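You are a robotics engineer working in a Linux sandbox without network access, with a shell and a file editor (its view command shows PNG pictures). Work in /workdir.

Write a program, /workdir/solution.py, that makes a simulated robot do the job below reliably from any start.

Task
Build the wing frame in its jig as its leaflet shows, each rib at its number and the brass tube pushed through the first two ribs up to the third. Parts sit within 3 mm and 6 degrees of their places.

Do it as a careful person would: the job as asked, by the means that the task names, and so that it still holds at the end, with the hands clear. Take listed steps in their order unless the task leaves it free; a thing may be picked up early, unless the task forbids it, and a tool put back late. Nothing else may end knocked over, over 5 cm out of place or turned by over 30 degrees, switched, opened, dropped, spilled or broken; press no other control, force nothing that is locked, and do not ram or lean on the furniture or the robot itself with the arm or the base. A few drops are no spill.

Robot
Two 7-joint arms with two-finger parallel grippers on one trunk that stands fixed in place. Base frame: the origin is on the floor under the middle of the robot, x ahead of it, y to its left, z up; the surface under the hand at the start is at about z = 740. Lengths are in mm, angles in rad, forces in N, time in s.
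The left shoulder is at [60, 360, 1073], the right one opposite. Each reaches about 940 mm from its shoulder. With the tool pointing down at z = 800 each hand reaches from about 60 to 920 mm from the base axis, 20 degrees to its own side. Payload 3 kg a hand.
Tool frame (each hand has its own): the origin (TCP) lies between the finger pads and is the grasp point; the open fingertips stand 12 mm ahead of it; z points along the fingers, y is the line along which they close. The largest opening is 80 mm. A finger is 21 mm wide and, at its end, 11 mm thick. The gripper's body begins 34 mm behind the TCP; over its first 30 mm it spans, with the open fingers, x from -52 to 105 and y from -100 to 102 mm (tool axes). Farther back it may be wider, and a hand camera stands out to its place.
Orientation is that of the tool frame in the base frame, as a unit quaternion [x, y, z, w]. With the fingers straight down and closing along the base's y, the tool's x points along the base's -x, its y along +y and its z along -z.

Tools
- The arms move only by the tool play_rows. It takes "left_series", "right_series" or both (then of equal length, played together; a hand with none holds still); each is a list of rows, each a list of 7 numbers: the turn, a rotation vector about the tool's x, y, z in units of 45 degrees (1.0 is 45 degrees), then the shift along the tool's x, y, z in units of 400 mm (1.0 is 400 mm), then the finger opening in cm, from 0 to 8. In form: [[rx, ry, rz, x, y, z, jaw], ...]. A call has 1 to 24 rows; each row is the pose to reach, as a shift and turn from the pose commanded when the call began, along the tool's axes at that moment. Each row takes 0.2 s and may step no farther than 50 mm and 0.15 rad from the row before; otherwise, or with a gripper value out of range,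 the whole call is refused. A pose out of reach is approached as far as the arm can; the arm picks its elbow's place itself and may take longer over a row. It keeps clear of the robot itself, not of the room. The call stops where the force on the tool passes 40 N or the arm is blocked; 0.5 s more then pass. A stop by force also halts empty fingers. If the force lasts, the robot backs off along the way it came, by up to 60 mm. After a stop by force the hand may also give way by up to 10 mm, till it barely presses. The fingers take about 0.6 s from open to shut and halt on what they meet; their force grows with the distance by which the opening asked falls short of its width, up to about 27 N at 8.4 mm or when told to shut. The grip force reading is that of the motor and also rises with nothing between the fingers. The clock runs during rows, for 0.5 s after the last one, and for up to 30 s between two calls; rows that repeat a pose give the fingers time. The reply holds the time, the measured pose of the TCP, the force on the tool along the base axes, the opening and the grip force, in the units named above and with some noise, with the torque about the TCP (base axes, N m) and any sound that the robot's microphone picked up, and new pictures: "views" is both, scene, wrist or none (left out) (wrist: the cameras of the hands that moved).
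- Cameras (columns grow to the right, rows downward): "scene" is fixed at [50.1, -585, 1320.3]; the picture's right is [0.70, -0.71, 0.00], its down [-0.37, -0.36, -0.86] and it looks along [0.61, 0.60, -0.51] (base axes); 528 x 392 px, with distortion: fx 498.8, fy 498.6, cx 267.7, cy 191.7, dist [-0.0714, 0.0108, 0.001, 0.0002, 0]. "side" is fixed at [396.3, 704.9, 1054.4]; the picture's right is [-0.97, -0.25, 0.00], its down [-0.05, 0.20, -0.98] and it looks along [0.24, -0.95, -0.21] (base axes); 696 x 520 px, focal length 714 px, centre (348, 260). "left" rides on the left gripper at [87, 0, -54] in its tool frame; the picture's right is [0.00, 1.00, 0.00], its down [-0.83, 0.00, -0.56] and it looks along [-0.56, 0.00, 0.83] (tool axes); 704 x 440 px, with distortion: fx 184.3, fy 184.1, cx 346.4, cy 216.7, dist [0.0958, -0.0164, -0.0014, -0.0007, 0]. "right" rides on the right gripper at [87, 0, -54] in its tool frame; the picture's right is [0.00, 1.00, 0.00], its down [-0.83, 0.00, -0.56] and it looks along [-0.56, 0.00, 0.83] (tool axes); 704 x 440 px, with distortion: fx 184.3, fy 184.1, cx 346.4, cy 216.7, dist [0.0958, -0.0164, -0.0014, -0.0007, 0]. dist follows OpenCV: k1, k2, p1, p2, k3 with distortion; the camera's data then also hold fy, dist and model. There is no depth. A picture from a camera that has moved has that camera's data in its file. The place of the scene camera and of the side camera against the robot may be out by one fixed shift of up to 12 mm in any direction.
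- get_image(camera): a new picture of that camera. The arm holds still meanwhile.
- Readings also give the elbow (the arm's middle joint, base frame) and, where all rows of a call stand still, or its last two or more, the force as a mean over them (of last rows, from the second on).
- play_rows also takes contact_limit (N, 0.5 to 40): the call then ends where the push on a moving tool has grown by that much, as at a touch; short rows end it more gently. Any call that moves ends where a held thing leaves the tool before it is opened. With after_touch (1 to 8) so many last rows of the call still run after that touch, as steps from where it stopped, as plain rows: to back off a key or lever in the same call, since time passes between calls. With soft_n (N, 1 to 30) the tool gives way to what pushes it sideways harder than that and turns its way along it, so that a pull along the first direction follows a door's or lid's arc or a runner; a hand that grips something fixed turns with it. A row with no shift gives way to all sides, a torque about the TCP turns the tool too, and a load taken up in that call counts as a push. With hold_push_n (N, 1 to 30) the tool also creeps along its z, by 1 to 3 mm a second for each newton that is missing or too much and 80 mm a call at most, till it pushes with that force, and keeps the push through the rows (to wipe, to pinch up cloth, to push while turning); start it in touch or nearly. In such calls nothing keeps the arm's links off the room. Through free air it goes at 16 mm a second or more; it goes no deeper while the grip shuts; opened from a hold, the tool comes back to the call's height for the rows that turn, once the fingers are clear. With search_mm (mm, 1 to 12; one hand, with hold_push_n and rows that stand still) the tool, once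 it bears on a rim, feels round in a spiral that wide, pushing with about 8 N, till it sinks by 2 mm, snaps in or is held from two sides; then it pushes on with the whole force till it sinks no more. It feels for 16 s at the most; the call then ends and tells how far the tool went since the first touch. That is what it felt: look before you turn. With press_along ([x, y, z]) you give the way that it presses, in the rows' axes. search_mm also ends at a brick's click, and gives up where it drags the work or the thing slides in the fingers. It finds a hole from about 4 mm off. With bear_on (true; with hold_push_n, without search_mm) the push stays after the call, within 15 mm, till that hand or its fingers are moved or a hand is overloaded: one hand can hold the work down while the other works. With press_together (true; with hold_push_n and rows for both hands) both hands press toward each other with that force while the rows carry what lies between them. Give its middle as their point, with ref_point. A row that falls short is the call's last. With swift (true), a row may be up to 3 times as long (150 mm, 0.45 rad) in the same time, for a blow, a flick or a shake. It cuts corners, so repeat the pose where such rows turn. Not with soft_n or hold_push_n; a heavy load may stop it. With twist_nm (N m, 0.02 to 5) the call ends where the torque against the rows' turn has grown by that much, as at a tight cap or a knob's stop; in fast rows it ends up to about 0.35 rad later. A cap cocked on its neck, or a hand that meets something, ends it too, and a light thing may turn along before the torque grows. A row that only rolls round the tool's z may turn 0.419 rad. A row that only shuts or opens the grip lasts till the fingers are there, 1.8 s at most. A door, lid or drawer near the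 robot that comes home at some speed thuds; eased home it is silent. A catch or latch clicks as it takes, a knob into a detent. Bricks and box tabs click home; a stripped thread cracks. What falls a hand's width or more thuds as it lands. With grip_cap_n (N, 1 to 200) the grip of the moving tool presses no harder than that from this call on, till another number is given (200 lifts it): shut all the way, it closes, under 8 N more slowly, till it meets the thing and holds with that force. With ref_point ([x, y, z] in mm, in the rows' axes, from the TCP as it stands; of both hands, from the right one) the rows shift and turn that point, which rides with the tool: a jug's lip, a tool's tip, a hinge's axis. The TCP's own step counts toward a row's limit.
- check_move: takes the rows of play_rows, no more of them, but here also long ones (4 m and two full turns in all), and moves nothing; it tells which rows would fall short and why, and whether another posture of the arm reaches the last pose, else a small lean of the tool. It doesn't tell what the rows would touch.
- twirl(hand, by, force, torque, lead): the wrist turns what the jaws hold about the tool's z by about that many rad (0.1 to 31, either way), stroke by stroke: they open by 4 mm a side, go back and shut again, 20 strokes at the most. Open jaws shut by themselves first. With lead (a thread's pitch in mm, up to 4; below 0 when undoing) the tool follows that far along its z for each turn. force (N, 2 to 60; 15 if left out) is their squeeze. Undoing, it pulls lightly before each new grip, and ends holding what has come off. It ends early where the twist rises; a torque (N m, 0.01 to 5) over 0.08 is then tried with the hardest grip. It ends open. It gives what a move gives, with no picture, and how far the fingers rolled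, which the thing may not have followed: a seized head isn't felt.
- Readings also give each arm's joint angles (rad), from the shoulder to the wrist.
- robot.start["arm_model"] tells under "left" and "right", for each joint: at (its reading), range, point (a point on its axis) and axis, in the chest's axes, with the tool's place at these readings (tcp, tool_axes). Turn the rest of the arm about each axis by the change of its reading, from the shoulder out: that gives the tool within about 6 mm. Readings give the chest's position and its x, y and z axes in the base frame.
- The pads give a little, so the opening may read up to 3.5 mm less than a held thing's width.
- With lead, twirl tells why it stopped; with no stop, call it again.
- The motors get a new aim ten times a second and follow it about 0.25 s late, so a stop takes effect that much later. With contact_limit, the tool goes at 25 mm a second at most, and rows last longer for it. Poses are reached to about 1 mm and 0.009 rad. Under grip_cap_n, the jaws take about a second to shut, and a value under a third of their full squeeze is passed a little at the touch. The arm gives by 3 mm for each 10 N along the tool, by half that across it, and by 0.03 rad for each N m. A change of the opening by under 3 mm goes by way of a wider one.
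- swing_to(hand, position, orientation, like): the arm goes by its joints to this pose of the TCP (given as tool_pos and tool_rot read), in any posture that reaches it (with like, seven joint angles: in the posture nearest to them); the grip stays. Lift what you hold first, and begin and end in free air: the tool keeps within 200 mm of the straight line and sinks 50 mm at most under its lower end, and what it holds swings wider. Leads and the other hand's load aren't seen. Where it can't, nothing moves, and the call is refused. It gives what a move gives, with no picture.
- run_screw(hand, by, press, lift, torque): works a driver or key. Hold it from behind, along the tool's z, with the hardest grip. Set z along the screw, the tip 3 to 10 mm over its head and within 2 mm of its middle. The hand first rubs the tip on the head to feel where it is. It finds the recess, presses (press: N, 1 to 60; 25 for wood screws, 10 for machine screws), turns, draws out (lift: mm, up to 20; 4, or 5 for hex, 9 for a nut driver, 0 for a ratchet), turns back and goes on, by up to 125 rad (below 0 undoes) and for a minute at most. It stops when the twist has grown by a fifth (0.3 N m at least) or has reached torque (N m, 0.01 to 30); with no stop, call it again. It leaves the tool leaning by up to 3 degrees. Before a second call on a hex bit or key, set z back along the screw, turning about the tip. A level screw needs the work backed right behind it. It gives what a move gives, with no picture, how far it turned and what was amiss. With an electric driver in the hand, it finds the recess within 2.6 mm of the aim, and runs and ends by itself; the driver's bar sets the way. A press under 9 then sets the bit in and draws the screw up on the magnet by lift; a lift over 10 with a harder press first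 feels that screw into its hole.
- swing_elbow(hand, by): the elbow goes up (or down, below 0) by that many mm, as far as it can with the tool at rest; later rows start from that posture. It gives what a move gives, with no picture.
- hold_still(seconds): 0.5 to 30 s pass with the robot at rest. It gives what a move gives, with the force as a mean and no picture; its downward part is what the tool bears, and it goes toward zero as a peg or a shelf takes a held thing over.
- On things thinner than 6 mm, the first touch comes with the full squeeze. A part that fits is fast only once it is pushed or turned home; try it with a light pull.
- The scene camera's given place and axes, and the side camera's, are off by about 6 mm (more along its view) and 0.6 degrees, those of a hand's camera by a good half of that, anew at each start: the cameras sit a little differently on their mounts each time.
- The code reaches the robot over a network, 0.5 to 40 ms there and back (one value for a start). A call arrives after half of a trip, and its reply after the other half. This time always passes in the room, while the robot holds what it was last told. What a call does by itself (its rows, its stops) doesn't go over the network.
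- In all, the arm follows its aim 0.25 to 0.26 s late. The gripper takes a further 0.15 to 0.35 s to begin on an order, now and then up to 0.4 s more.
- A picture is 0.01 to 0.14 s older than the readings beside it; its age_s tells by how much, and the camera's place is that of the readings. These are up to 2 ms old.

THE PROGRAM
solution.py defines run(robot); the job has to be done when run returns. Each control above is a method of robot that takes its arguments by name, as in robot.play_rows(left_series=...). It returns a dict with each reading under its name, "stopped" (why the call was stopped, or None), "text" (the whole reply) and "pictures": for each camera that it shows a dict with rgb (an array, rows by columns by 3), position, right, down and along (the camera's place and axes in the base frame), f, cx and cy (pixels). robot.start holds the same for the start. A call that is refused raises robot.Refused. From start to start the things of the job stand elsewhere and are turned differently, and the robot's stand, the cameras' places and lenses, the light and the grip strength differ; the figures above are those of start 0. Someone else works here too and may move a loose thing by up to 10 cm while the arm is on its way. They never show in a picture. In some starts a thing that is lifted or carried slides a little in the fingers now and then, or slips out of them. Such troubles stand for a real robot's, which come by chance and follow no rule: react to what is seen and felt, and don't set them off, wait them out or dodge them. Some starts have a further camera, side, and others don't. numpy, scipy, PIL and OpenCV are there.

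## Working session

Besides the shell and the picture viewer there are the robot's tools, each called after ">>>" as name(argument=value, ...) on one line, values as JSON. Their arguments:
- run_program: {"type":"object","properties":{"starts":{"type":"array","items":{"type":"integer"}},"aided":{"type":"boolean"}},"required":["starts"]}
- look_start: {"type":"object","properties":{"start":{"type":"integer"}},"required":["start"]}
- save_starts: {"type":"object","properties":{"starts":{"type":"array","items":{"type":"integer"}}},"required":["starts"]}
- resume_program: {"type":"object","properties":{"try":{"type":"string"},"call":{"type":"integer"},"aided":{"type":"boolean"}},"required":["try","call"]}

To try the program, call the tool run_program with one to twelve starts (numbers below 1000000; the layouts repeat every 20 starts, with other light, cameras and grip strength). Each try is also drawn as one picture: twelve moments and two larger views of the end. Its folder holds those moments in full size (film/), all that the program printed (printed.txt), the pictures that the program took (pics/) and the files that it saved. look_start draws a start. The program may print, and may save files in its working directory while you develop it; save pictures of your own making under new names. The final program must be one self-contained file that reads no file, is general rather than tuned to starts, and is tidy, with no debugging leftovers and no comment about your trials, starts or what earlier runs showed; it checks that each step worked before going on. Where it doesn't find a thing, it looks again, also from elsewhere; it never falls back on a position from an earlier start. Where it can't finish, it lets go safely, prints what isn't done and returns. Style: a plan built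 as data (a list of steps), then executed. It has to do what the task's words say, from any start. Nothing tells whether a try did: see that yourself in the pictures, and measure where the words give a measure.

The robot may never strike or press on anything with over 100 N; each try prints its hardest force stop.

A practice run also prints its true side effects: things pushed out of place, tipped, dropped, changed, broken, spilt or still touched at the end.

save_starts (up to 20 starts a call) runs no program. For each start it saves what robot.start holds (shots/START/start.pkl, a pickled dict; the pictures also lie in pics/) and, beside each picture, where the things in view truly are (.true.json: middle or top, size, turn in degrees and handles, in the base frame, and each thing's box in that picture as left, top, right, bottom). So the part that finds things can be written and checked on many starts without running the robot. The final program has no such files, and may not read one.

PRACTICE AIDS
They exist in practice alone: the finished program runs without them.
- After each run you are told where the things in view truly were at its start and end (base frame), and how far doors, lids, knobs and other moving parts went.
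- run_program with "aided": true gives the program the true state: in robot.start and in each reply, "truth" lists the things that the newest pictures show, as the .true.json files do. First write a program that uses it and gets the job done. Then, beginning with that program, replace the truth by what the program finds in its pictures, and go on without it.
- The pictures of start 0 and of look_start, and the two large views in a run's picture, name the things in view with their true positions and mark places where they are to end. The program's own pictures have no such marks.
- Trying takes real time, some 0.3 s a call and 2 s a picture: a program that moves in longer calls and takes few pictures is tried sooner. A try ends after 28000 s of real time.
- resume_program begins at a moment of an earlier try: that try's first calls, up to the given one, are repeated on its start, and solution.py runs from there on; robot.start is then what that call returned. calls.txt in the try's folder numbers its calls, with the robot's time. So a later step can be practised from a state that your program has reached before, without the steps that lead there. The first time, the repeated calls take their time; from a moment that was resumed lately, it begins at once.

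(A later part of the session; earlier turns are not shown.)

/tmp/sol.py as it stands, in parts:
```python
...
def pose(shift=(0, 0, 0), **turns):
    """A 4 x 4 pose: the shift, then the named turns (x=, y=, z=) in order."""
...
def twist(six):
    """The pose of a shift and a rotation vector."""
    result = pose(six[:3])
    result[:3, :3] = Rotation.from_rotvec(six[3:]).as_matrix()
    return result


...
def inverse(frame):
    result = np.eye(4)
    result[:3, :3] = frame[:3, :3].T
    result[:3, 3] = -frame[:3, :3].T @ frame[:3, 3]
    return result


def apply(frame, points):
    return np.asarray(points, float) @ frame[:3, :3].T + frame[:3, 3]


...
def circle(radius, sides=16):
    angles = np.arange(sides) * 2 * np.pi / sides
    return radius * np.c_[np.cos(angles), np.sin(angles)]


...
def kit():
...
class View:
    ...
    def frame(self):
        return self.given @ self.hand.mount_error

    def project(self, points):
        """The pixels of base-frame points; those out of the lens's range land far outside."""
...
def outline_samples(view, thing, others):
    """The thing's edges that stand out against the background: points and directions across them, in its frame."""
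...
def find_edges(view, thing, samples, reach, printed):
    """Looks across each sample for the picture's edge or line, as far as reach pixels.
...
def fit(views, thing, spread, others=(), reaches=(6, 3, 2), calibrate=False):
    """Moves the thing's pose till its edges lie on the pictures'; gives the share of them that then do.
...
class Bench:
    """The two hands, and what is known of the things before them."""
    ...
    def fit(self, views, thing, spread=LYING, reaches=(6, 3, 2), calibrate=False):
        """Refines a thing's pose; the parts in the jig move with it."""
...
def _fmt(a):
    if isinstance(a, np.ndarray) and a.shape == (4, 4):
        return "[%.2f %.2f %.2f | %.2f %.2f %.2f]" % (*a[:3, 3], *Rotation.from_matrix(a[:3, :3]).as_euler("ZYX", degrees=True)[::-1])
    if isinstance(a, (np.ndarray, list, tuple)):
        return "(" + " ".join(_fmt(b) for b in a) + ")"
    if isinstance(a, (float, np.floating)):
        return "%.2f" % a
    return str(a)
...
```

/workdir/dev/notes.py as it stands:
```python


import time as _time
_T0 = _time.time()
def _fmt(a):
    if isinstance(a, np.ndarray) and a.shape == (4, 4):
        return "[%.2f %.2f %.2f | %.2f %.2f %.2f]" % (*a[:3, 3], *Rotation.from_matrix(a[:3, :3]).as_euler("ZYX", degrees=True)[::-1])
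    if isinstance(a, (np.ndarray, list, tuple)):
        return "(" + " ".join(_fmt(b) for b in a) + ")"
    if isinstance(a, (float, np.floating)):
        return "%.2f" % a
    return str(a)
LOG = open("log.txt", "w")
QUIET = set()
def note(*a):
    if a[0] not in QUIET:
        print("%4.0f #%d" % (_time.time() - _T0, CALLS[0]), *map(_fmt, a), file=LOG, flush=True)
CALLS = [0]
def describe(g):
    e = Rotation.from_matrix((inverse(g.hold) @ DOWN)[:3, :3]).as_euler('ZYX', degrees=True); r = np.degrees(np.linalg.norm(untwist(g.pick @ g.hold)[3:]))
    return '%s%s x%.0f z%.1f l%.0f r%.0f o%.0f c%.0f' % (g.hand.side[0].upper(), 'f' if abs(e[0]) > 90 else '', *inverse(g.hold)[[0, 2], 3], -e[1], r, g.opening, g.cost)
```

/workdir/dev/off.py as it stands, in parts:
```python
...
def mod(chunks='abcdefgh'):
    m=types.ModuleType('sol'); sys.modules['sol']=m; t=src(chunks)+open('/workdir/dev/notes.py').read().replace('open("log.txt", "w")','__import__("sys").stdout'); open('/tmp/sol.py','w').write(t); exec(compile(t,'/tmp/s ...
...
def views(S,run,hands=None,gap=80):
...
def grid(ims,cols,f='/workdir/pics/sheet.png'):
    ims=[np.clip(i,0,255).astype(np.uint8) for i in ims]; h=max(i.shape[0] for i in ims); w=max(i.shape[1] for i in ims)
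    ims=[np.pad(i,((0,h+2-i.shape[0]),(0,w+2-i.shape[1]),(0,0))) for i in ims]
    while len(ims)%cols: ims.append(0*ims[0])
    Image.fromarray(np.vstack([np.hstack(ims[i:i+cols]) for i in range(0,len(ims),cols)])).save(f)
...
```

```bash
cd /workdir; ls runs/013_start2; cut -c1-190 runs/013_start2/log.txt | grep -v -E "^ *[0-9]+ #[0-9]+ (spot|fit) rib" | tail -70
```

```text
calls.txt
film
film.png
log.txt
pics
printed.txt
solution.py
  70 #43 fit stick holder 6 0.45 [725.03 -220.32 739.78 | -0.06 0.02 -0.13] moved [-1.09 -0.08 0.39 | -0.06 0.02 -0.13]
  71 #43 fit leaflet 6 0.57 [788.13 -128.74 739.67 | 0.00 -0.11 -0.44] moved [-3.10 1.77 0.02 | 0.00 -0.11 -0.44]
  71 #43 spot trailing edge 0.95 [771.54 -218.92 757.76 | 0.00 0.00 89.87]
  71 #43 fit trailing edge 6 0.98 [772.37 -220.35 757.88 | -0.01 -0.02 89.98] moved [-1.44 -0.84 0.12 | -0.01 -0.02 0.11]
  71 #43 spot leading edge 0.92 [746.04 -220.35 757.77 | 0.00 0.00 89.87]
  72 #43 fit leading edge 6 0.99 [745.78 -220.79 757.66 | 0.09 -0.16 89.98] moved [-0.43 0.26 -0.11 | 0.09 -0.16 0.11]
  72 #43 spot lower spar 0.96 [723.04 -220.30 757.78 | 0.00 0.00 89.87]
  72 #43 fit lower spar 6 0.97 [722.78 -220.92 757.68 | 0.02 -0.10 89.99] moved [-0.62 0.25 -0.09 | 0.02 -0.10 0.13]
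  72 #43 spot upper spar 0.96 [700.04 -220.25 757.79 | 0.00 0.00 89.87]
  72 #43 fit upper spar 6 0.97 [699.75 -221.17 757.78 | 0.03 -0.16 90.02] moved [-0.92 0.29 -0.01 | 0.03 -0.16 0.15]
  75 #43 spot tip block 0.89 [720.50 38.50 740.00 | 0.00 0.00 76.00]
  76 #43 face tip block (0.96 0.44) [720.80 39.30 740.53 | -0.06 0.24 75.34]
  76 #43 spot tube 0.98 [677.04 -220.19 761.79 | 0.00 0.00 89.87]
  76 #43 fit tube 6 0.97 [676.67 -221.37 759.77 | -0.01 -3.24 90.07] moved [-1.18 0.36 -2.02 | -0.01 -3.24 0.20]
  76 #43 fit stick holder 6 0.85 [724.96 -220.26 740.07 | -0.17 0.05 -0.13] moved [-0.07 0.06 0.29 | -0.11 0.03 0.00]
  81 #43 rake left 0 1 0 3 15.00
  81 #43 route tip block 12.33 20 False R x-3 z15.0 l0 r0 o42 c3
  97 #51 fit tip block 3 0.86 [720.25 38.75 740.11 | -0.07 0.28 75.08] moved [-0.67 0.40 -0.42 | -0.01 0.05 -0.26]
 101 #51 rake left 0 1 0 3 15.00
 101 #51 route tip block 12.33 20 False R x-3 z15.0 l0 r0 o42 c3
 123 #65 route tip block 3.33 0 False R x-3 z15.0 l0 r0 o42 c3
 139 #75 fit tip block 3 0.88 [700.88 43.78 740.17 | -0.17 0.29 75.07] moved [-0.13 -0.89 0.08 | -0.10 0.01 -0.01]
 141 #75 route tip block 3.33 0 False R x-3 z15.0 l0 r0 o42 c3
 153 #86 gripped tip block 29.80 (-0.23 0.17 -0.09) (-0.16 -0.03 -0.07)
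 163 #90 fit jig 1 0.96 [538.13 -220.41 753.84 | 0.06 -0.01 0.09] moved [0.01 0.03 0.21 | -0.03 -0.02 0.03]
 163 #90 fit tip block 1 0.89 [525.15 -367.15 799.28 | 0.07 -0.08 0.56] moved [-1.43 -0.56 0.78 | 0.07 0.15 0.21]
 170 #98 stopped stopped in row 4 (right hand): the force on the tool changed by as much as was asked; the commanded pose now lies on the row's line, as far along as the tool got
 170 #98 poke 0 0 True [-0.55 0.30 11.60 | 0.05 0.12 0.14] (-0.60 0.70 0.40)
 175 #103 stopped stopped in row 3 (right hand): the force on the tool changed by as much as was asked; the commanded pose now lies on the row's line, as far along as the tool got
 175 #103 poke 1 0 True [0.98 0.36 12.90 | -0.06 0.01 0.03] (-0.40 -0.20 0.50)
 182 #111 stopped stopped in row 4 (right hand): the force on the tool changed by as much as was asked; the commanded pose now lies on the row's line, as far along as the tool got
 182 #111 poke -1 0 True [-1.42 -0.04 12.20 | -0.06 0.01 0.03] (1.00 0.60 -0.70)
 191 #118 stopped stopped in row 15 (right hand): the force on the tool changed by as much as was asked; the commanded pose now lies on the row's line, as far along as the tool got
 191 #118 poke 0 1 True [-0.22 0.55 1.20 | -0.06 0.01 0.03] (0.00 0.40 0.20)
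 198 #126 stopped stopped in row 5 (right hand): the force on the tool changed by as much as was asked; the commanded pose now lies on the row's line, as far along as the tool got
 198 #126 poke 0 -1 True [-0.22 -0.34 11.90 | -0.06 0.01 0.03] (0.30 0.60 0.10)
 200 #129 stopped stopped in row 3 (right hand): the force on the tool changed by as much as was asked; the commanded pose now lies on the row's line, as far along as the tool got
 200 #129 poke 2 0 True [2.48 0.06 13.50 | -0.06 0.01 0.03] (-0.40 -0.60 -0.50)
 205 #137 stopped stopped in row 5 (right hand): the force on the tool changed by as much as was asked; the commanded pose now lies on the row's line, as far along as the tool got
 205 #137 poke -2 0 True [-1.62 -0.04 12.00 | -0.06 0.01 0.03] (0.50 0.20 0.30)
 212 #143 fit jig 2 0.97 [538.21 -220.38 753.76 | 0.05 -0.04 0.08] moved [0.08 0.03 -0.08 | -0.01 -0.03 -0.01]
 212 #143 fit tip block 2 0.89 [525.50 -366.10 766.69 | -0.45 0.06 1.13] moved [-0.45 0.25 0.60 | -0.51 0.07 1.04]
 212 #143 PLACED tip block 0.89 [-0.50 0.21 0.66 | -0.50 0.10 1.05]
 214 #143 route lower spar 21.47 0 False R x-55 z9.5 l0 r6 o11 c21
 223 #150 fit lower spar 3 0.98 [722.85 -220.31 757.63 | 0.04 -0.06 89.89] moved [0.61 -0.06 -0.05 | 0.03 0.05 -0.10]
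 223 #150 fit stick holder 3 0.83 [724.66 -221.34 740.73 | 0.73 0.02 -0.03] moved [-0.30 -1.08 0.66 | 0.90 -0.04 0.10]
 223 #150 fit leading edge 3 0.99 [745.85 -220.40 757.35 | 0.14 -0.14 90.03] moved [0.39 -0.07 -0.31 | 0.05 0.02 0.04]
 223 #150 fit upper spar 3 0.98 [699.65 -220.27 758.04 | 0.00 -0.07 89.95] moved [0.90 0.09 0.26 | -0.02 0.09 -0.07]
 224 #150 route lower spar 21.47 0 False R x-55 z9.5 l0 r6 o11 c21
 232 #161 gripped lower spar 7.00 (-0.39 0.82 -0.13) (0.12 -0.02 -0.01)
 240 #165 fit jig 1 0.97 [538.36 -220.58 753.58 | 0.05 -0.03 0.02] moved [0.15 -0.21 -0.18 | 0.00 0.01 -0.06]
 240 #165 fit lower spar 1 0.92 [503.57 -203.57 796.24 | -0.11 -0.65 90.44] moved [-0.00 0.37 -0.72 | -0.03 -0.40 -0.05]
 246 #168 stopped stopped in row 24 (right hand): the force on the tool changed by as much as was asked; the commanded pose now lies on the row's line, as far along as the tool got
 246 #168 poke 0 0 True [-0.59 -0.63 0.54 | -0.05 -0.03 -0.18] (0.20 -0.40 0.20)
 254 #174 fit jig 2 0.95 [538.17 -220.51 753.49 | 0.06 -0.02 0.01] moved [-0.19 0.07 -0.08 | 0.01 0.01 -0.02]
 254 #174 fit lower spar 2 0.98 [504.66 -204.83 766.90 | -0.13 -0.25 89.97] moved [-1.03 0.18 0.93 | -0.10 -0.20 -0.05]
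 254 #174 PLACED lower spar 0.98 [-1.11 -0.00 1.00 | -0.11 -0.19 -0.04]
 255 #174 Traceback (most recent call last):
  File "solution.py", line 1136, in run
    lay(bench, bench.things[name])
    ~~~^^^^^^^^^^^^^^^^^^^^^^^^^^^
  File "solution.py", line 1093, in lay
    hand = fetch(bench, part, [bench.home(part)])
  File "solution.py", line 1079, in fetch
    study(bench, part, choose_route(bench, part, stations))
                       ~~~~~~~~~~~~^^^^^^^^^^^^^^^^^^^^^^^
  File "solution.py", line 960, in choose_route
    raise Setback(f"there is no room to grip the {part.name}")
<run_path>.Setback: there is no room to grip the leading edge
```

```bash
cd /workdir && wc -l src/*; cut -c1-190 runs/013_start2/log.txt | head -16; ls runs/013_start2/pics | grep png | tr '\n' ' '; cat > dev/sh.py <<'E'
import sys,glob
from off import *
run=sys.argv[1]; ims=[]; sc=float(os.environ.get('SC',1)); crop=eval(os.environ.get('CROP','None'))
for n in sys.argv[3:]:
    f=glob.glob(f'{run}/pics/{int(n):03d}_*.png')[0]; im=np.array(Image.open(f).convert('RGB'))
    if crop: im=im[crop[1]:crop[3],crop[0]:crop[2]]
    im=cv2.resize((255*(im/255.)**0.8).astype(np.uint8),None,fx=sc,fy=sc,interpolation=cv2.INTER_CUBIC); cv2.putText(im,n,(5,20),0,.7,(255,255,0),2); ims.append(im)
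grid(ims,int(sys.argv[2]))
E
```

```text
  152 src/a_geometry.py
  159 src/b_models.py
  229 src/c_vision.py
  115 src/d_hand.py
  165 src/e_bench.py
  140 src/f_grip.py
  135 src/g_steps.py
 1095 total
  24 #18 spot jig 0.76 [542.00 -218.00 754.20 | 0.00 0.00 0.00]
  25 #18 face jig (0.87 0.09) [539.95 -220.26 752.81 | -0.03 0.24 0.04]
  26 #18 spot stick holder 0.50 [727.88 -220.16 737.84 | 0.00 0.00 0.00]
  26 #18 fit stick holder 6 0.35 [726.92 -220.90 737.65 | -0.64 -0.04 -0.16] moved [-0.97 -0.75 -0.19 | -0.64 -0.04 -0.16]
  27 #18 spot rib holder 0.54 [536.00 80.00 740.00 | 0.00 0.00 -16.00]
  27 #18 fit rib holder 6 0.34 [535.71 79.24 739.50 | -0.08 0.28 -15.52] moved [-0.07 -0.81 -0.50 | -0.08 0.28 0.48]
  28 #18 fit leaflet 6 0.25 [793.81 -133.58 736.72 | 0.03 0.00 1.46] moved [0.64 -0.47 0.01 | 0.03 0.00 0.46]
  67 #43 fit jig 8 0.97 [538.25 -220.45 753.80 | 0.05 -0.02 0.02] moved [-1.70 -0.19 0.99 | 0.08 -0.26 -0.01]
  67 #43 mount right [2.23 -0.71 -1.10 | -0.21 -0.04 -0.09]
  68 #43 fit jig 7 0.91 [538.25 -220.45 753.80 | 0.05 -0.02 0.02] moved [0.00 0.00 0.00 | -0.00 0.00 -0.00]
  68 #43 mount left [1.92 -3.00 -6.96 | -0.26 0.34 -0.15]
  68 #43 spot jig 0.76 [539.00 -218.00 754.20 | 0.00 0.00 0.00]
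  69 #43 face jig (0.98 0.09) [538.12 -220.44 753.63 | 0.09 0.01 0.06]
  70 #43 spot stick holder 0.51 [726.12 -220.24 739.39 | 0.00 0.00 0.00]
  70 #43 fit stick holder 6 0.45 [725.03 -220.32 739.78 | -0.06 0.02 -0.13] moved [-1.09 -0.08 0.39 | -0.06 0.02 -0.13]
  70 #43 spot rib holder 0.59 [536.00 80.00 740.00 | 0.00 0.00 -16.00]
000_left.png 000_right.png 000_scene.png 000_side.png 007_right.png 009_right.png 011_right.png 019_left.png 021_left.png 023_left.png 027_left.png 030_left.png 032_left.png 036_left.png 043_right.png 046_right.png 048_right.png 051_right.png 055_right.png 061_right.png 063_right.png 065_right.png 090_right.png 092_right.png 094_right.png 112_right.png 167_right.png 169_right.png 173_right.png 175_right.png 177_right.png 193_right.png 201_right.png 203_right.png 
```

```bash
cd /workdir && python dev/sh.py runs/013_start2 3 90 92 94 112 167 169 193 201 203; head -30 runs/013_start2/calls.txt | cut -c1-150
```

```text
1 2.2 s play_rows
2 6.1 s play_rows
3 6.8 s play_rows
4 12.2 s play_rows
5 12.2 s get_image
6 14.6 s play_rows
7 14.6 s get_image
8 16.9 s play_rows
9 17.0 s get_image
10 17.7 s play_rows
11 23.1 s play_rows
12 23.8 s play_rows
13 29.2 s play_rows
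14 29.2 s get_image
15 31.6 s play_rows
16 31.6 s get_image
17 34.0 s play_rows
18 34.0 s get_image
19 39.3 s play_rows
20 43.9 s play_rows
21 43.9 s get_image
22 46.9 s play_rows
23 46.9 s get_image
24 50.2 s play_rows
25 50.3 s get_image
26 55.6 s play_rows
27 57.0 s play_rows
28 57.0 s get_image
29 58.4 s play_rows
30 63.7 s play_rows
```

View /workdir/pics/sheet.png

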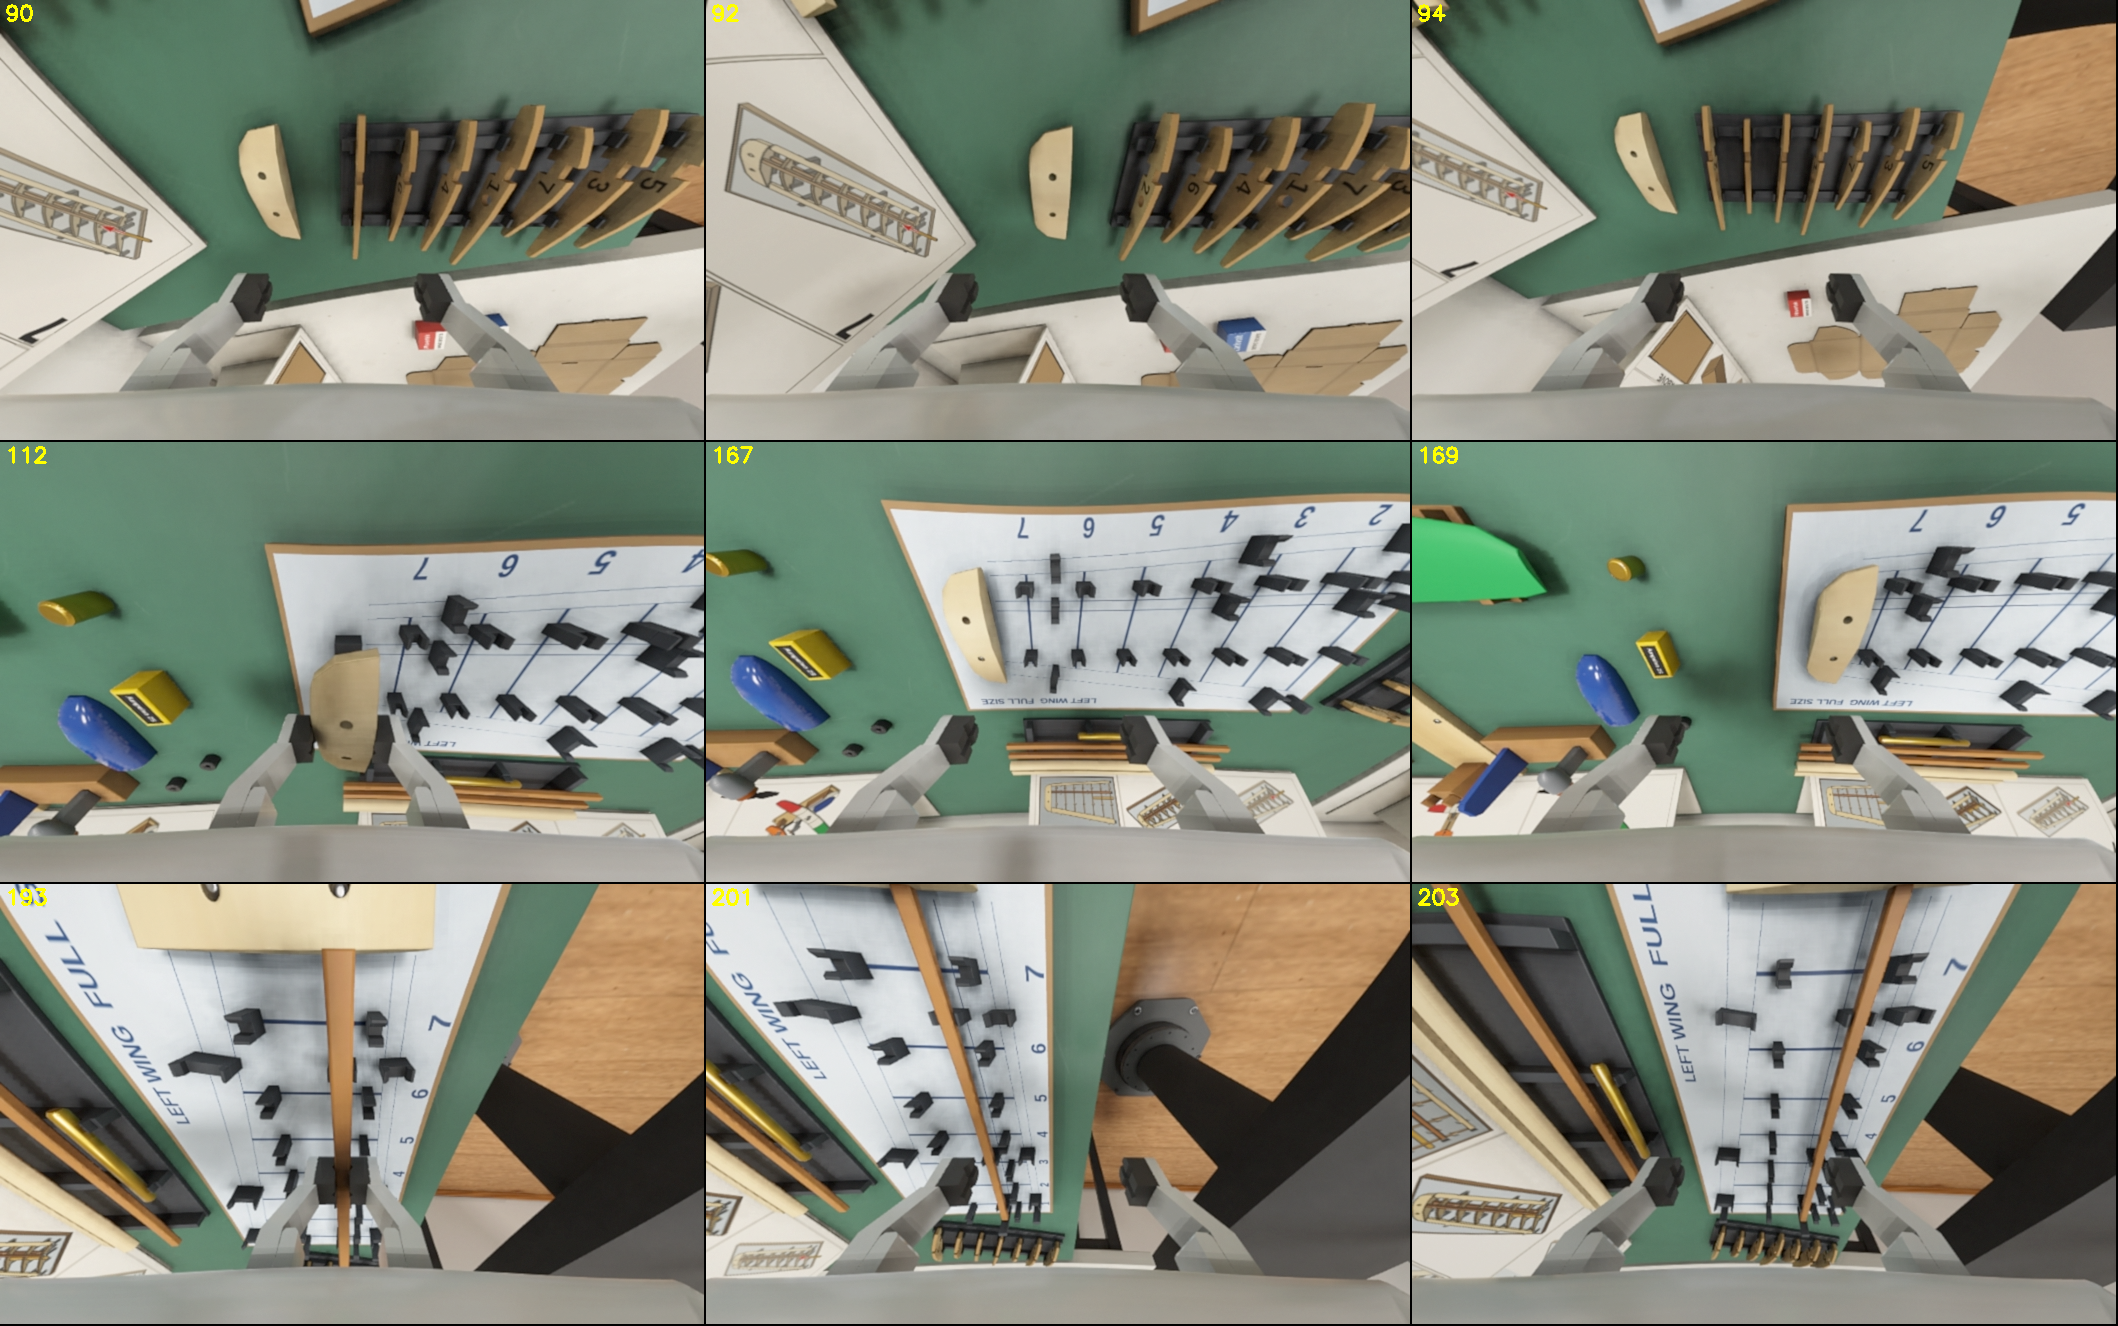

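```bash
cd /workdir && cat > dev/t19.py <<'E'
from layouts import *
S=mod('abcdef'); pose=S.pose; S.QUIET|={'fit','spot'}
B=S.Bench(Rb); K=B.things
V={int(v.name[:3]):v for v in views(S,'runs/013_start2',{h.side:h for h in B.hands})}
B.hands[0].mount_error=pose((2.23,-0.71,-1.10),z=-.09,y=-.04,x=-.21)
p=K['tip block']; ims=[]
for ns,P in (((55,61,63,65),pose((720.25,38.75,740.11),z=75.08)),((90,92,94),pose((700.88,43.78,740.17),z=75.07)),((167,169),pose((525.5,-366.1,766.69),z=1.13))):
  for n in ns:
    v=V[n]; c=v.project(S.apply(P,(0,0,8))).astype(int); sc=5
    x0,y0=max(c[0]-45,0),max(c[1]-80,0); im=cv2.resize((255*(v.rgb[y0:y0+150,x0:x0+90]/255)**.8).astype(np.uint8),None,fx=sc,fy=sc,interpolation=cv2.INTER_CUBIC)
    for u in v.project(S.apply(P,np.vstack([p.shape.corners,[(-21.1,2.4,18.8),(14.9,2.4,14)]]))): cv2.circle(im,tuple(((u-(x0,y0)+.5)*sc-.5).round().astype(int)),2,(255,0,0),-1)
    ims.append(im)
grid(ims[1:],4)
E
python dev/t19.py
```

```text
Traceback (most recent call last):
  File "/workdir/dev/t19.py", line 10, in <module>
    x0,y0=max(c[0]-45,0),max(c[1]-80,0); im=cv2.resize((255*(v.rgb[y0:y0+150,x0:x0+90]/255)**.8).astype(np.uint8),None,fx=sc,fy=sc,interpolation=cv2.INTER_CUBIC)
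                                            ~~~~~~~~~~^^^^^^^^^^^^^^^^^^^^^^^^^^^^^^^^^^^^^^^^^^^^^^^^^^^^^^^^^^^^^^^^^^^^^^^^^^^^^^^^^^^^^^^^^^^^^^^^^^^^^^^^^^^
cv2.error: OpenCV(4.12.0) /io/opencv/modules/imgproc/src/resize.cpp:4208: error: (-215:Assertion failed) !ssize.empty() in function 'resize'
```

View /workdir/pics/sheet.png

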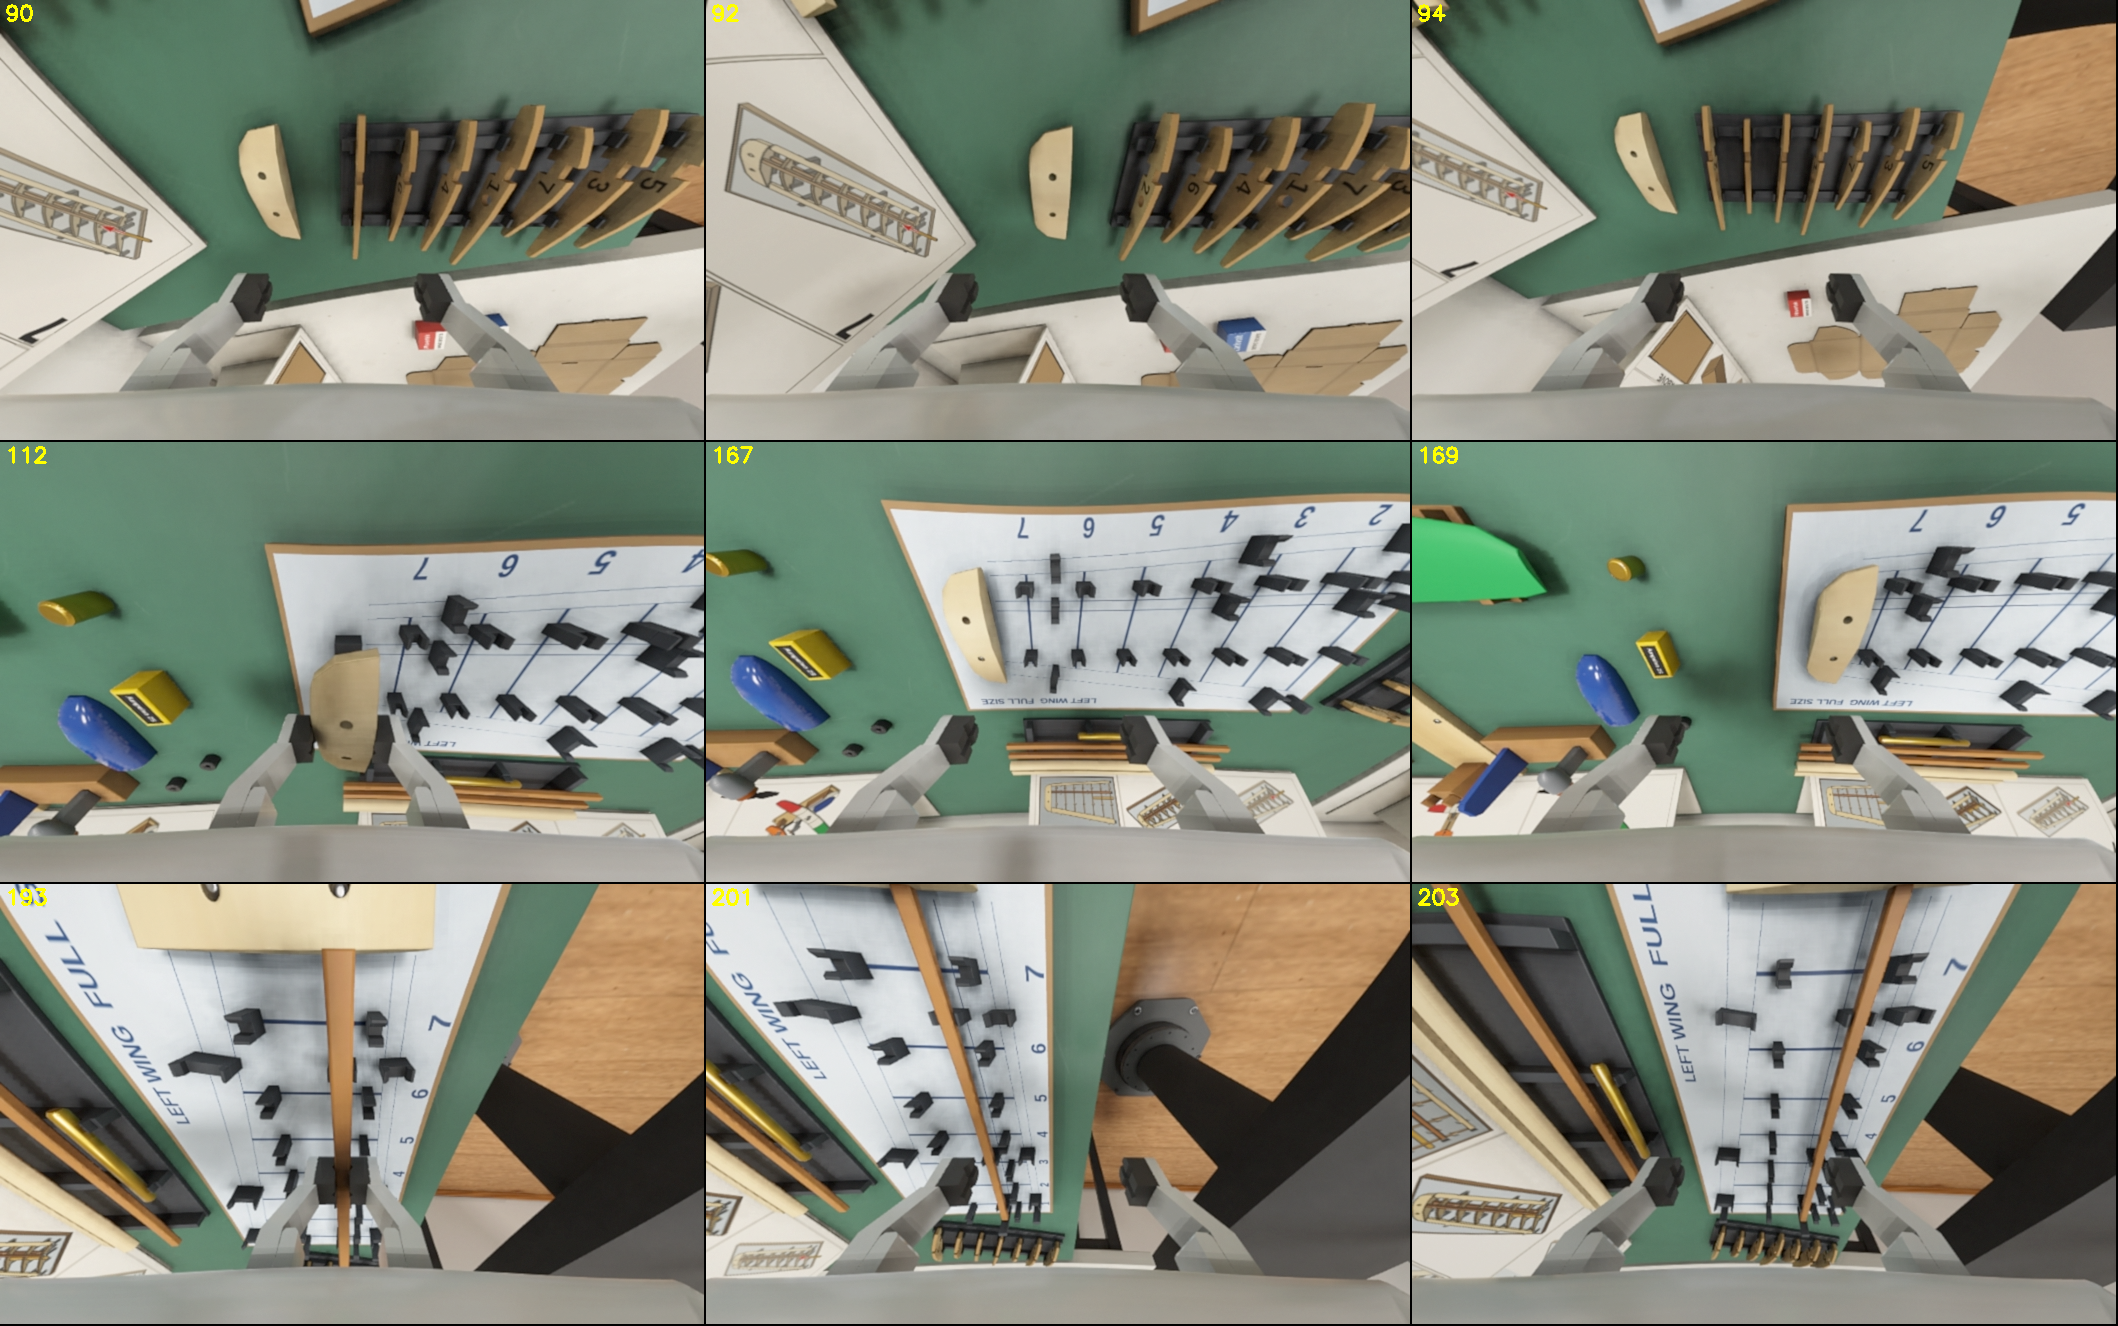

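```bash
cd /workdir && sed -i 's/(55,61,63,65)/(61,63,65)/; s/ims\[1:\]/ims/' dev/t19.py && python dev/t19.py && echo ok
```

```text
ok
```

View /workdir/pics/sheet.png

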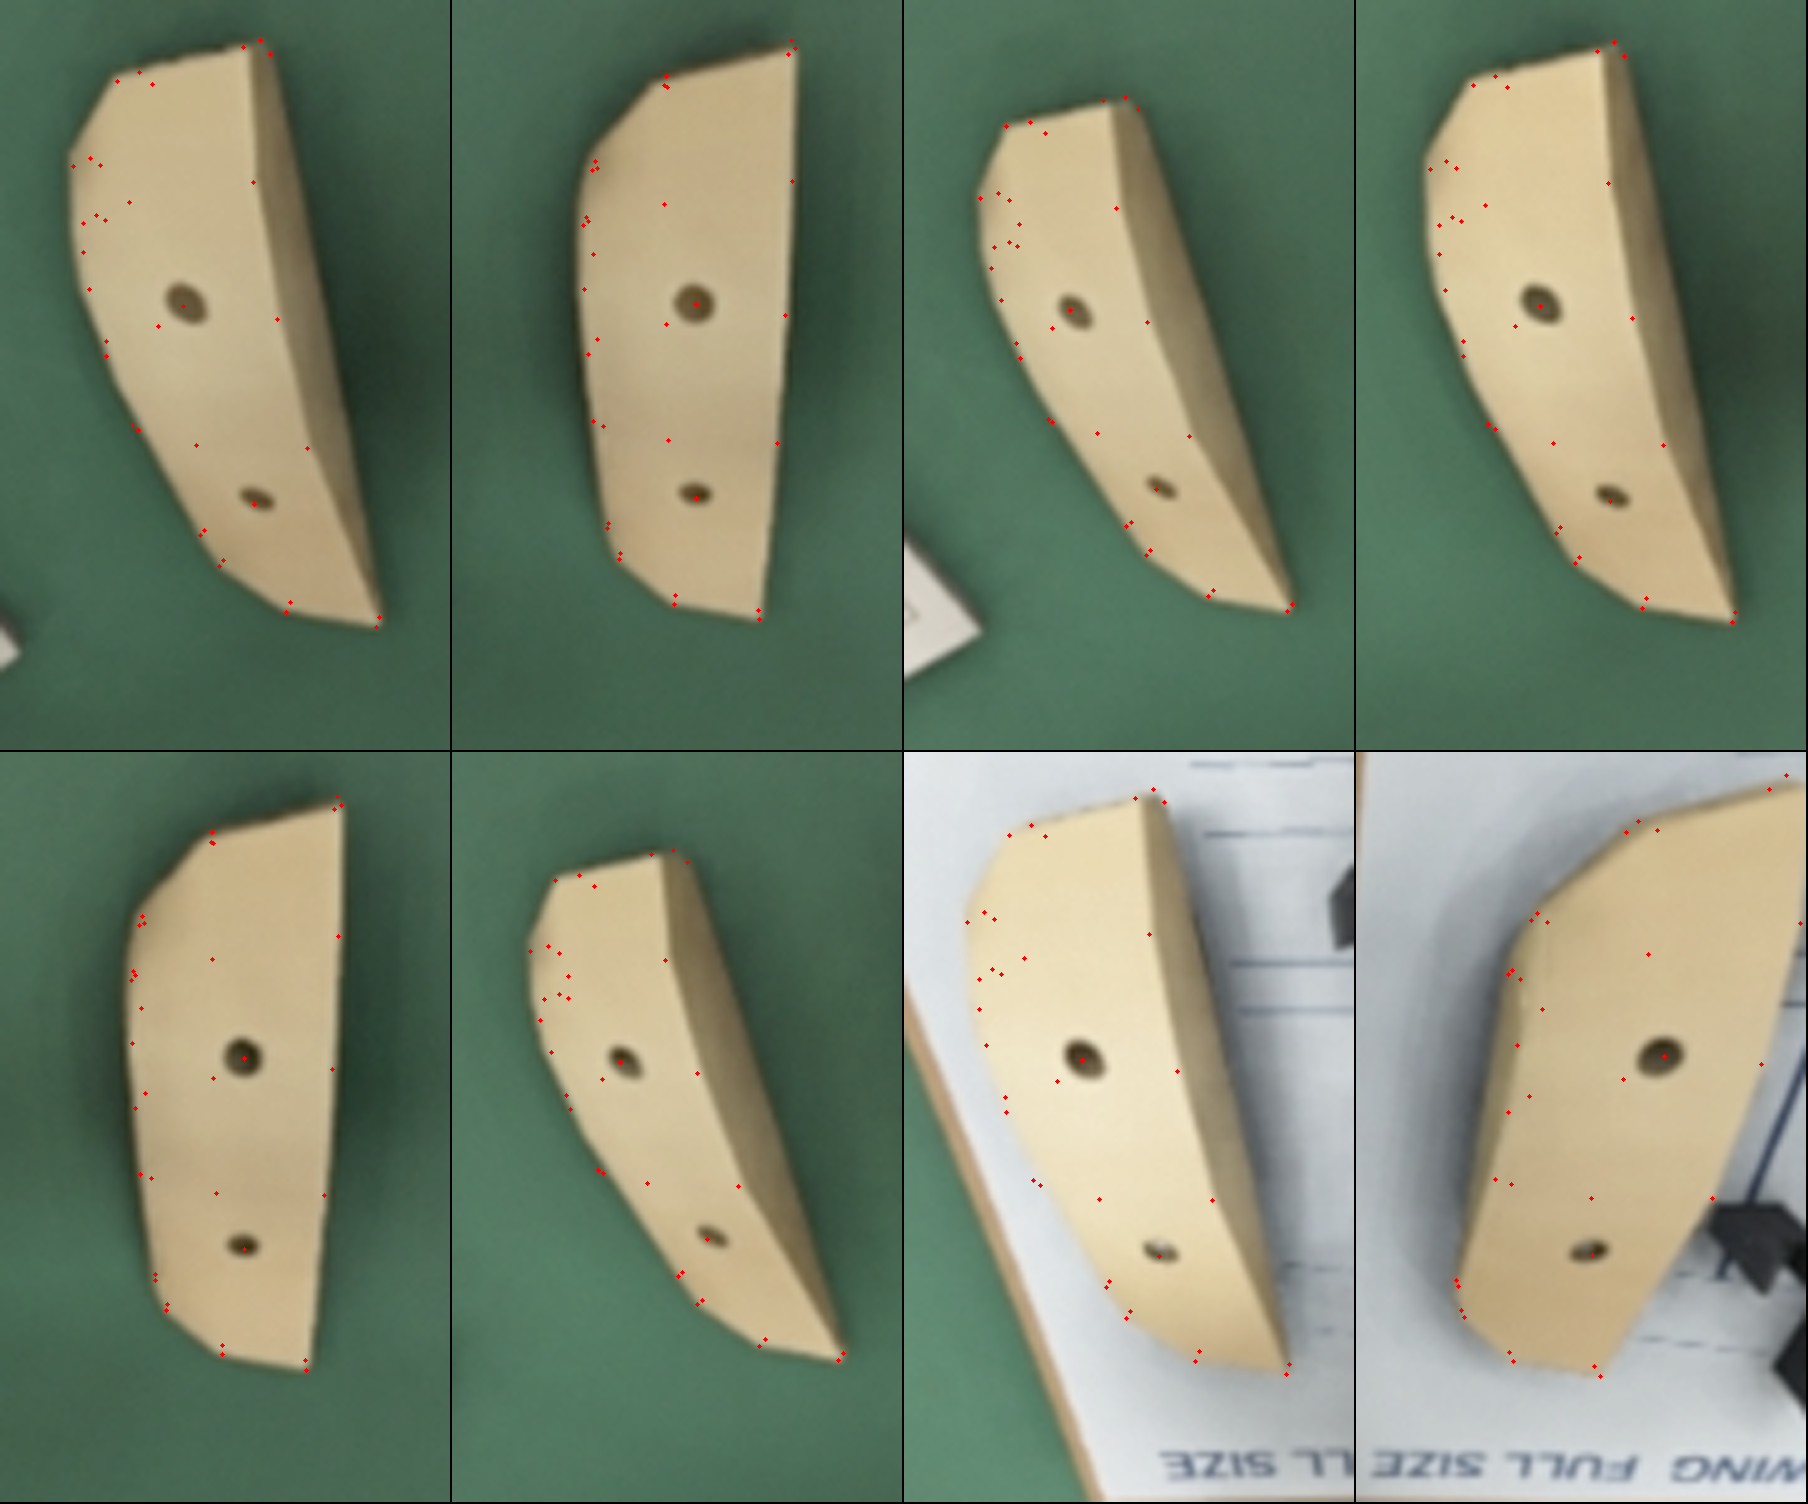

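```bash
cd /workdir && cat > dev/t20.py <<'E'
from layouts import *
from scipy.optimize import least_squares
S=mod('abcdef'); pose=S.pose; S.QUIET|={'fit','spot','face'}
p=S.kit()['tip block']; data=[]; poses=[]
def add(vs,P):
    p.pose=P; S.fit(vs,p,S.LYING)
    for v in vs:
        pts,px,n,g=S.find_edges(v,p,S.outline_samples(v,p,[]),4,False)
        Km=np.array([[v.focal[0],0,v.centre[0]],[0,v.focal[1],v.centre[1]],[0,0,1]])
        if g.sum()>10: data.append((len(poses),S.inverse(v.frame),cv2.undistortPointsIter(px[g][:,None],Km,np.array(v.dist),None,None,(3,50,1e-9))[:,0]))
    poses.append(p.pose)
B=S.Bench(Rb)
V={int(v.name[:3]):v for v in views(S,'runs/013_start2',{h.side:h for h in B.hands})}
B.hands[0].mount_error=pose((2.23,-0.71,-1.10),z=-.09,y=-.04,x=-.21); B.hands[1].mount_error=pose((1.92,-3,-6.96),z=-.15,y=.34,x=-.26)
add([V[n] for n in (61,63,65,11,19,21,23)],pose((720.25,38.75,740.11),z=75.08)); add([V[n] for n in (90,92,94)],pose((700.88,43.78,740.17),z=75.07)); add([V[n] for n in (167,169)],pose((525.5,-366.1,766.69),z=1.13))
for run,P,ms in (('runs/009_start13',pose((770.36,45.9,740.4),z=84.89),([0.02,1.35,-0.7,-0.13,0.13,0.1],[2.17,0.64,-3.17,0.01,-0.11,0.17])),('runs/009_start16',pose((842.41,1.42,740),z=79.66),([1.57,1.68,-6.87,0.34,-0.18,0.34],[-4.43,-1.65,-5.77,-0.27,0.02,-0.1]))):
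    B=S.Bench(Rb); W=views(S,run,{h.side:h for h in B.hands})
    for h,m in zip(B.hands,ms): h.mount_error=S.twist(np.array(m)/[1,1,1,57,57,57])
    add([v for v in W if v.frame[2,3]>950],P)
x0=np.array([-51.7,51.3, -2,-47.3,47.5,.95, -12.6,-36,37,.75, -15,-28,30,.7, 3,10,17,19.5,19,3, .14,.31,.515])
def corners(x):
    prof=[(0.02,0),(0,x[14]),(0,x[15]),(x[20],x[16]),(x[21],x[17]),(x[22],x[18]),(1,x[19]),(1,0)]
    secs=[(15,x[0],x[1],1),x[2:6],x[6:10],x[10:14]]
    return np.array([(a+(b-a)*s,y,z*k) for y,a,b,k in secs for s,z in prof])
def res(x):
    C=corners(x); out=[]
    for i,F,pts in data:
        d=x[len(x0)+4*i:][:4]; L=S.apply(F@poses[i]@pose(d[:3],z=d[3]),C); E=S.ConvexHull(L[:,:2]/L[:,2:]).equations
        out.append((pts@E[:,:2].T+E[:,2]).max(1)*184)
    w=np.ones(len(x0))*.3; w[[5,9,13,20,21,22]]=6; w[10]=30
    return np.r_[np.concatenate(out),(x[:len(x0)]-x0)*w,x[len(x0):]*1.0,(x[0]+x[1])*30]
x=np.r_[x0,np.zeros(4*len(poses))]; print(np.abs(res(x)).mean())
r=least_squares(res,x,loss='soft_l1',f_scale=.3); print(np.abs(r.fun).mean()); print(r.x[:len(x0)]); print(r.x[len(x0):].reshape(-1,4))
for i,P in enumerate(poses): d=r.x[len(x0)+4*i:][:4]; print(S._fmt(P@pose(d[:3],z=d[3])))
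E
python dev/t20.py
```

```text
0.5000072027558995
0.2878287584705476
[-51.5   51.5   -2.84 -47.66  48.04   0.95 -13.56 -36.72  37.16   0.71 -15.32 -28.35  29.95   0.58   3.25  10.31  17.06  19.68  19.05   2.95   0.14   0.18   0.46]
[[ 0.01  0.39 -0.23 -0.12]
 [ 0.07  0.31 -0.23  0.04]
 [ 0.26  0.44 -0.12  0.29]
 [ 0.02  0.45  0.13 -0.18]
 [-0.09  0.28 -0.16 -0.06]]
[720.17 38.97 739.72 | -0.15 0.26 75.11]
[700.56 43.90 739.94 | -0.11 0.10 75.15]
[525.71 -365.61 766.56 | -0.03 0.03 1.38]
[769.83 45.99 740.76 | -0.04 0.23 84.77]
[842.11 1.38 739.85 | -0.03 0.02 79.60]
```

```bash
cd /workdir && sed -i 's/w\[10\]=30/w[10]=30; w[20:23]=300; w[14:20]=2/' dev/t20.py && python dev/t20.py
```

```text
0.5000072027558995
0.29730219939784475
[-51.35  51.78  -3.1  -47.27  48.47   0.95 -13.47 -36.66  37.53   0.7  -15.3  -29.92  29.76   0.59   3.45  10.07  18.14  19.73  18.36   2.77   0.14   0.31   0.51]
[[-0.25  0.39 -0.23 -0.15]
 [-0.19  0.29 -0.29 -0.02]
 [-0.02  0.41 -0.16  0.2 ]
 [-0.34  0.53  0.31 -0.23]
 [-0.52  0.29 -0.13 -0.1 ]]
[720.11 38.71 739.73 | -0.15 0.26 75.08]
[700.51 43.65 739.88 | -0.11 0.10 75.10]
[525.43 -365.64 766.52 | -0.03 0.03 1.30]
[769.71 45.64 740.95 | -0.04 0.23 84.72]
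[842.01 0.96 739.88 | -0.03 0.02 79.56]
```

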